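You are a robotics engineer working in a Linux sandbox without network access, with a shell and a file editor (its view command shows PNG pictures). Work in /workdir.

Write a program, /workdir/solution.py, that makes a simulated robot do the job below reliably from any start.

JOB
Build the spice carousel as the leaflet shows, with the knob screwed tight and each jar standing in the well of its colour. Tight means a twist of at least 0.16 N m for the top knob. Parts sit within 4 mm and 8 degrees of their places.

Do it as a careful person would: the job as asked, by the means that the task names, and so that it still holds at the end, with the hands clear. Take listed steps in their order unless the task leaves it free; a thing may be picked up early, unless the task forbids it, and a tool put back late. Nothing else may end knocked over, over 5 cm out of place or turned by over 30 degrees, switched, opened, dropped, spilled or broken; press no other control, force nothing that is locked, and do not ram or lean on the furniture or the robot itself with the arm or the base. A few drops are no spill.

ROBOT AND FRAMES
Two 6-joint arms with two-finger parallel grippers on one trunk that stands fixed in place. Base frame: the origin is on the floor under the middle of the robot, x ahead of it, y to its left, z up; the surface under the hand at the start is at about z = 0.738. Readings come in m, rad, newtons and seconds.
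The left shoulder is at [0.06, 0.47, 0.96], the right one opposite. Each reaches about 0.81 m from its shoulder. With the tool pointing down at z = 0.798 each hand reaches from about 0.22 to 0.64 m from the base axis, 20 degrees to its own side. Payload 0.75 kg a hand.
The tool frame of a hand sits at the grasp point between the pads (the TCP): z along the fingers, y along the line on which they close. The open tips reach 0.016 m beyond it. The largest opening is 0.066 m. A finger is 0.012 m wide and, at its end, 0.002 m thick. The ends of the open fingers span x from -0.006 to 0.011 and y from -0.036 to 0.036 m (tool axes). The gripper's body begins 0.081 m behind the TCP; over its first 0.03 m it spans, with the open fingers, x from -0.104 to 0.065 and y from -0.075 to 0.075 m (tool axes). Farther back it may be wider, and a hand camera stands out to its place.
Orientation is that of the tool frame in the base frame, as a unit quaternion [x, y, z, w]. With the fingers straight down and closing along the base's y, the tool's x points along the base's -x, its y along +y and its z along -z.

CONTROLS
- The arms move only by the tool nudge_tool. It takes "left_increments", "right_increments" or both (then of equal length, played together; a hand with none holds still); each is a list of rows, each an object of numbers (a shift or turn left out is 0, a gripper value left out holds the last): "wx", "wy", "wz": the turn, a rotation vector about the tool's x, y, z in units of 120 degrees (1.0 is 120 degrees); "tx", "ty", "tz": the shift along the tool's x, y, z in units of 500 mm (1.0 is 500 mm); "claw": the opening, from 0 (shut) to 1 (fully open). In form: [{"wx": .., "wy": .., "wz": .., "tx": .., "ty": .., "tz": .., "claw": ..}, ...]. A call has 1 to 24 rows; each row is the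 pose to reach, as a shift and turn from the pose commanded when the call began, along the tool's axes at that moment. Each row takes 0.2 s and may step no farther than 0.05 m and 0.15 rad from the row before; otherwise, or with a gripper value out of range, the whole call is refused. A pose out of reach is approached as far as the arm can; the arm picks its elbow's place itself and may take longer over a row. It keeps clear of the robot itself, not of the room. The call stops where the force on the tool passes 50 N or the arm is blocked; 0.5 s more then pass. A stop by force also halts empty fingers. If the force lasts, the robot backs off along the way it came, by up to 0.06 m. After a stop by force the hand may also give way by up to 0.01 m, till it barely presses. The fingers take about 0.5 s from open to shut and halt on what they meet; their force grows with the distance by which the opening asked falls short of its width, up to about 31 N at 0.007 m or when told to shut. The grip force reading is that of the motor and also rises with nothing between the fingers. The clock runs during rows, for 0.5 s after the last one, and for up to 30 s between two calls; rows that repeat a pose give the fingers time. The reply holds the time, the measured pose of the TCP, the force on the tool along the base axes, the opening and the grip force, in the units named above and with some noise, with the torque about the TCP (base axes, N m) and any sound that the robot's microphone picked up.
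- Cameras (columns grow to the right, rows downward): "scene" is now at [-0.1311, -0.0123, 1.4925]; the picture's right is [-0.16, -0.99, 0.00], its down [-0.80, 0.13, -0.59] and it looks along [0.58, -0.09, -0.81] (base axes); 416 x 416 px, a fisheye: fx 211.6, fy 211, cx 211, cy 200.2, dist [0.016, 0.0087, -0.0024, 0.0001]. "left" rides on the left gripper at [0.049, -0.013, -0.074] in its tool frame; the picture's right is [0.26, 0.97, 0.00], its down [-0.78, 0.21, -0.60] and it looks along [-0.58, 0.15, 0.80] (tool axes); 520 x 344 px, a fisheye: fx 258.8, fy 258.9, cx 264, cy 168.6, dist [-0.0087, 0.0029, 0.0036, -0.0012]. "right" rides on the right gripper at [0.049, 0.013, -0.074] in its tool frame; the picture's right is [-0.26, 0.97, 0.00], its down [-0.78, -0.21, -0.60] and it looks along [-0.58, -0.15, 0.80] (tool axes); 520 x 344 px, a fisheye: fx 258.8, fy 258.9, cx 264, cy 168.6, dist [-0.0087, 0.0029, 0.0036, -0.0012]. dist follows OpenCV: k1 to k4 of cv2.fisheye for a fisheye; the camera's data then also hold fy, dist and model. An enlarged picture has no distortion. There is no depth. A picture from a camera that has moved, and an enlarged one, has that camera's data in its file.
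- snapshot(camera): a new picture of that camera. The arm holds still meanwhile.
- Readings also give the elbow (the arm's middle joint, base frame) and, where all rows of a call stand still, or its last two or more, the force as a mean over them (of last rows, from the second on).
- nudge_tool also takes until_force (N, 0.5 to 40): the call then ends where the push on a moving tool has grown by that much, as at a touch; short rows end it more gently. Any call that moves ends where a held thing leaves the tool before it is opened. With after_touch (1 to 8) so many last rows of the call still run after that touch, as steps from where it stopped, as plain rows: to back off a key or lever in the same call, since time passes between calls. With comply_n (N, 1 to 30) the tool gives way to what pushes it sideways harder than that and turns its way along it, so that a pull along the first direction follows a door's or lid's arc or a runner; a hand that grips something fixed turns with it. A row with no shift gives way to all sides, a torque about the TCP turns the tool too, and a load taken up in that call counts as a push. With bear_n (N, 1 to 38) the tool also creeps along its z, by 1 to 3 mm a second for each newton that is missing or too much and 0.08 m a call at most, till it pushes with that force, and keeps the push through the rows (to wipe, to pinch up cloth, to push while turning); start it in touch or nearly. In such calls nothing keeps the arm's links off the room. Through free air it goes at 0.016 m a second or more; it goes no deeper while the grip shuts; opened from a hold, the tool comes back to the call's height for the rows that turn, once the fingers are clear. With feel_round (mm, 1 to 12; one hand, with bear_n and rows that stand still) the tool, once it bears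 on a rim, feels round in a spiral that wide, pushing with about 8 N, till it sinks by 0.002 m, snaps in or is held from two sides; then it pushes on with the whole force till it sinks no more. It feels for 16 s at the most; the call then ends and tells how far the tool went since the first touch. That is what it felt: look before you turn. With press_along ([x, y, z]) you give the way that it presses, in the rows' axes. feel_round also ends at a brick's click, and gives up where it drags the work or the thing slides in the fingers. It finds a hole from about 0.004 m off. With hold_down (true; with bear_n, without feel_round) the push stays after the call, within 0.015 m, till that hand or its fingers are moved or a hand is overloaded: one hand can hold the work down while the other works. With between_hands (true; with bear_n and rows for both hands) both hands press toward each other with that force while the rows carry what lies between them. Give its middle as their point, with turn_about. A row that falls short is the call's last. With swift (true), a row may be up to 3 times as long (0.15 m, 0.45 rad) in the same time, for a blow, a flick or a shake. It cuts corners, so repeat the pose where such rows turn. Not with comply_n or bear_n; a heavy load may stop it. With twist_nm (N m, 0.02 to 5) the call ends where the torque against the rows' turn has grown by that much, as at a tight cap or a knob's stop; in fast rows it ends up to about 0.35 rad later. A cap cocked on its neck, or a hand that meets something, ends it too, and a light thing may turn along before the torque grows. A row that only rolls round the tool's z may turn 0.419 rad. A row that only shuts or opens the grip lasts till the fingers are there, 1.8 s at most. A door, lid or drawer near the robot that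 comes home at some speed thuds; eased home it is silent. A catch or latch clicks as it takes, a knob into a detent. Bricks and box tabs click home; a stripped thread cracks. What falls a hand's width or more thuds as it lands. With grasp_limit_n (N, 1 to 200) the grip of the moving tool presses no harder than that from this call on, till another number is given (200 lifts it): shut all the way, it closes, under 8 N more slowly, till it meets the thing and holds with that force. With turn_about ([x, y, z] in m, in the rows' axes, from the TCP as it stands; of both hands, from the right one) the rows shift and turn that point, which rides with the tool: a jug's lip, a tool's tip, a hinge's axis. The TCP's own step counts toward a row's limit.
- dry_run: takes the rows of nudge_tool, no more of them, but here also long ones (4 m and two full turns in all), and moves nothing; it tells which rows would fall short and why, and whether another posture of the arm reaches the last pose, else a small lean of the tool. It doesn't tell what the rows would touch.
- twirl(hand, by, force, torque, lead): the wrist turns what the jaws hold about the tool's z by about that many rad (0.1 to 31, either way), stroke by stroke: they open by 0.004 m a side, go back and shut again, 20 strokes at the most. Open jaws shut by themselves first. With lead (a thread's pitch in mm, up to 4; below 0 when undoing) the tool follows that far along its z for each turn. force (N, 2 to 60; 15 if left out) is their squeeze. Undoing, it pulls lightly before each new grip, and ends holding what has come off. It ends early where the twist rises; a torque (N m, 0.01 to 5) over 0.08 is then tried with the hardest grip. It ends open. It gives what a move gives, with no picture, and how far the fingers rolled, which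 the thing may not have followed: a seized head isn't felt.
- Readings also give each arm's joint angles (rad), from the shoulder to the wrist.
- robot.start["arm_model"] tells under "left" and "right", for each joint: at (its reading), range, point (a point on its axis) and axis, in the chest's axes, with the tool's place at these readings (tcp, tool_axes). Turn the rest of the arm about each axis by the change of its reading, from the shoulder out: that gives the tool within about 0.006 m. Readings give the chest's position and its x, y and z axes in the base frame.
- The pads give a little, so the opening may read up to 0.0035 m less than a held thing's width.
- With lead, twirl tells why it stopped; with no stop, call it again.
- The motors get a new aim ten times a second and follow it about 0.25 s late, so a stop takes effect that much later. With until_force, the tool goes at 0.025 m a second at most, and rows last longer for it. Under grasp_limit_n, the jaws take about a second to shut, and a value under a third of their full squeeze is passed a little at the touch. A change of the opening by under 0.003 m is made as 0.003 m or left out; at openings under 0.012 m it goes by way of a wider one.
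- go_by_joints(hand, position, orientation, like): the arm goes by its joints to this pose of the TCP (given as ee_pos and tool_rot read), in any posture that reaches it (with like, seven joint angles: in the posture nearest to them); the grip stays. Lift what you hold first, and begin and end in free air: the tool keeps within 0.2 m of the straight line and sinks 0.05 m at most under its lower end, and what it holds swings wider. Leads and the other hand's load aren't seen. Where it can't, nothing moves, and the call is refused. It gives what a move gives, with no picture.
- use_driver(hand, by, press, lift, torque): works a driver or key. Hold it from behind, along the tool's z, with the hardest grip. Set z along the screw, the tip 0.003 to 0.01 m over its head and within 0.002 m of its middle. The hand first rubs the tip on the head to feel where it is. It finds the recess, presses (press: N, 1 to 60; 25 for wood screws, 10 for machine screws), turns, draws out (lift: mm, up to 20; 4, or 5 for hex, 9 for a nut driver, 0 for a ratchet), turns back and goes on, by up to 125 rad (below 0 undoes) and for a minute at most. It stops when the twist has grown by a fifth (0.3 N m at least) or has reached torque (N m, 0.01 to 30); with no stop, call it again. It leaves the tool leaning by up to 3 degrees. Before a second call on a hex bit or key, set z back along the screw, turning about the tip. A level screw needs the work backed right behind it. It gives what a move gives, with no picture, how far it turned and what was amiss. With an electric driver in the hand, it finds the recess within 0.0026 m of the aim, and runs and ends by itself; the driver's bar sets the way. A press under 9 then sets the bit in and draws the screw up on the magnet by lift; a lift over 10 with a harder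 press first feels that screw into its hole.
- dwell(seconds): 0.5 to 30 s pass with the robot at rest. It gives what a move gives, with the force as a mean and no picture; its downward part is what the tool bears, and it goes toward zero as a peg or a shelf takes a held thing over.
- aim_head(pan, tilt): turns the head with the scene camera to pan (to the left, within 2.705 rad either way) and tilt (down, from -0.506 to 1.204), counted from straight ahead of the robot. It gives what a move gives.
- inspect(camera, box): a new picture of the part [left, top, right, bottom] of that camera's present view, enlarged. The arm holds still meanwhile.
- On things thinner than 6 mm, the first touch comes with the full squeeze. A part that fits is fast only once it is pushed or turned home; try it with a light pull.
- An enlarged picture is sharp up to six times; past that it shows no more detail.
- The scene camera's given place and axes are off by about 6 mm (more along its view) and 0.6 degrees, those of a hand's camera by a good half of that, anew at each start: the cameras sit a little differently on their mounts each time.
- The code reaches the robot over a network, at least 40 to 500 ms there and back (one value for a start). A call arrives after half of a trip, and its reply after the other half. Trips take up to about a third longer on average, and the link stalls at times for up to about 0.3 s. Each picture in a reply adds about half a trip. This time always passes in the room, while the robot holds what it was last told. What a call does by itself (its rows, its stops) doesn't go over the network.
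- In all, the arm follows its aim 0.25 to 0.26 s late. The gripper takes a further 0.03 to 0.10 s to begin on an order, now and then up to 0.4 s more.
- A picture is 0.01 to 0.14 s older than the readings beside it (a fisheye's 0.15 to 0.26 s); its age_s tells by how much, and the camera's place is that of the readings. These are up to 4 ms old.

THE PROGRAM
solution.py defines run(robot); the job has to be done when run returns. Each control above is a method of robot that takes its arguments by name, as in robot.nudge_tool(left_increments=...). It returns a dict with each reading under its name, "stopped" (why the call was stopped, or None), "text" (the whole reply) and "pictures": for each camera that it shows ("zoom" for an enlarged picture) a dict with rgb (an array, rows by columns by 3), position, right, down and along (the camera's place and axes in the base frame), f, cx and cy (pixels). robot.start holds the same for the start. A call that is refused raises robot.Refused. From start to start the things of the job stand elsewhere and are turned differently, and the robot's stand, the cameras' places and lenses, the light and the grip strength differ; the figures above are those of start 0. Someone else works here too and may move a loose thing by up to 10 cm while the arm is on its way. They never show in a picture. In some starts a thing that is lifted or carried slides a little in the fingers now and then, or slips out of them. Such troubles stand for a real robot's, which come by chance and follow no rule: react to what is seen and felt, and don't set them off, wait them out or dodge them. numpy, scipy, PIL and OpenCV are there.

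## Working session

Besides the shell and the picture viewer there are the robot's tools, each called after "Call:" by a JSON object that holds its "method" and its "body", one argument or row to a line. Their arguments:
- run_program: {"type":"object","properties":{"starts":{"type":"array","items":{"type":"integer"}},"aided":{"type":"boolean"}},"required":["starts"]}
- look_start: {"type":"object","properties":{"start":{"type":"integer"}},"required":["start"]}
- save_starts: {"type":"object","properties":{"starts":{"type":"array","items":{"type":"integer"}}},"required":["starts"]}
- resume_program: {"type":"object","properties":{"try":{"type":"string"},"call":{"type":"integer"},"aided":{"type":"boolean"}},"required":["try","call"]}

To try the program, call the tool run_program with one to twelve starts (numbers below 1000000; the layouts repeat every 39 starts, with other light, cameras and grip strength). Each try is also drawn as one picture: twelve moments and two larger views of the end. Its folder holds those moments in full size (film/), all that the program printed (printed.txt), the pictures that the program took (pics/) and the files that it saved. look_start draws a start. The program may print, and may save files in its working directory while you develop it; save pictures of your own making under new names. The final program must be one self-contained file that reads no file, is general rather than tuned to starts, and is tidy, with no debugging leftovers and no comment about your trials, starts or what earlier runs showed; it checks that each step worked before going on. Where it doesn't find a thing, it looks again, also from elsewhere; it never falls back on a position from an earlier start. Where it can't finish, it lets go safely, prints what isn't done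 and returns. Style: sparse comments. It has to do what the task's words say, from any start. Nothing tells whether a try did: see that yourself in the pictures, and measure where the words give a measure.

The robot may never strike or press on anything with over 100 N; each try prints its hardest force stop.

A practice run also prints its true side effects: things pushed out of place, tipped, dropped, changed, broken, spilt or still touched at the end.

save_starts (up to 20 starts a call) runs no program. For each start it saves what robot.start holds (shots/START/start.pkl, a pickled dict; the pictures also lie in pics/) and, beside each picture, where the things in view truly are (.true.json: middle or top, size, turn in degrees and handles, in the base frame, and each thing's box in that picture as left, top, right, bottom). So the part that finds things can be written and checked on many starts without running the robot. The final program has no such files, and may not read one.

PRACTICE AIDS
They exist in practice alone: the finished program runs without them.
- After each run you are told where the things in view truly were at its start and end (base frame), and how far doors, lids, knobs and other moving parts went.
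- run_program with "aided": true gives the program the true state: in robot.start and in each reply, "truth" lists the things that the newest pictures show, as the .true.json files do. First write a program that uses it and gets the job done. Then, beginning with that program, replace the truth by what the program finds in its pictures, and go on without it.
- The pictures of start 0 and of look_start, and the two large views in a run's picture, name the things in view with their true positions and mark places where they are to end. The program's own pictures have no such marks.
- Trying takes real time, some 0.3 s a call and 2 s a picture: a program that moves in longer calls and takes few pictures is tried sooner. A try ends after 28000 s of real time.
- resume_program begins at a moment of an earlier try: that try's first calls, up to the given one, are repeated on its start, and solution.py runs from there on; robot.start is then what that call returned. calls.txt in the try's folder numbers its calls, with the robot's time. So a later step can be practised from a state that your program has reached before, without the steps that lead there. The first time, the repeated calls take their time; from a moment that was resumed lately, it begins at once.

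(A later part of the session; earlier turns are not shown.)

View /workdir/dev/out/slips_055b.png

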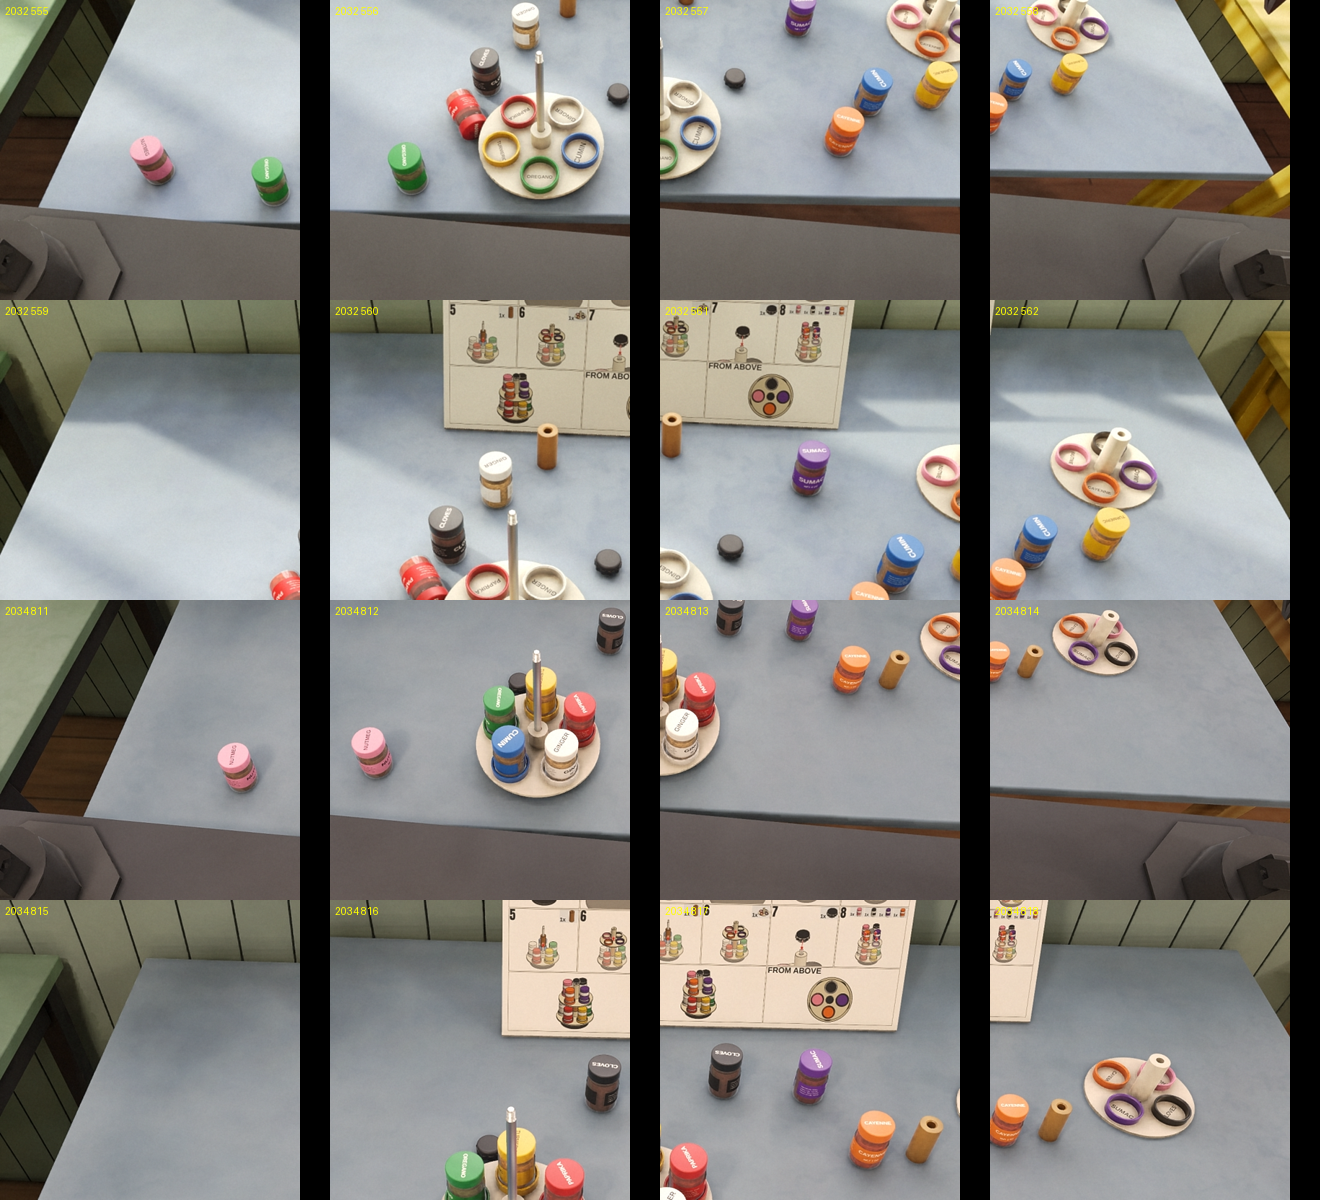

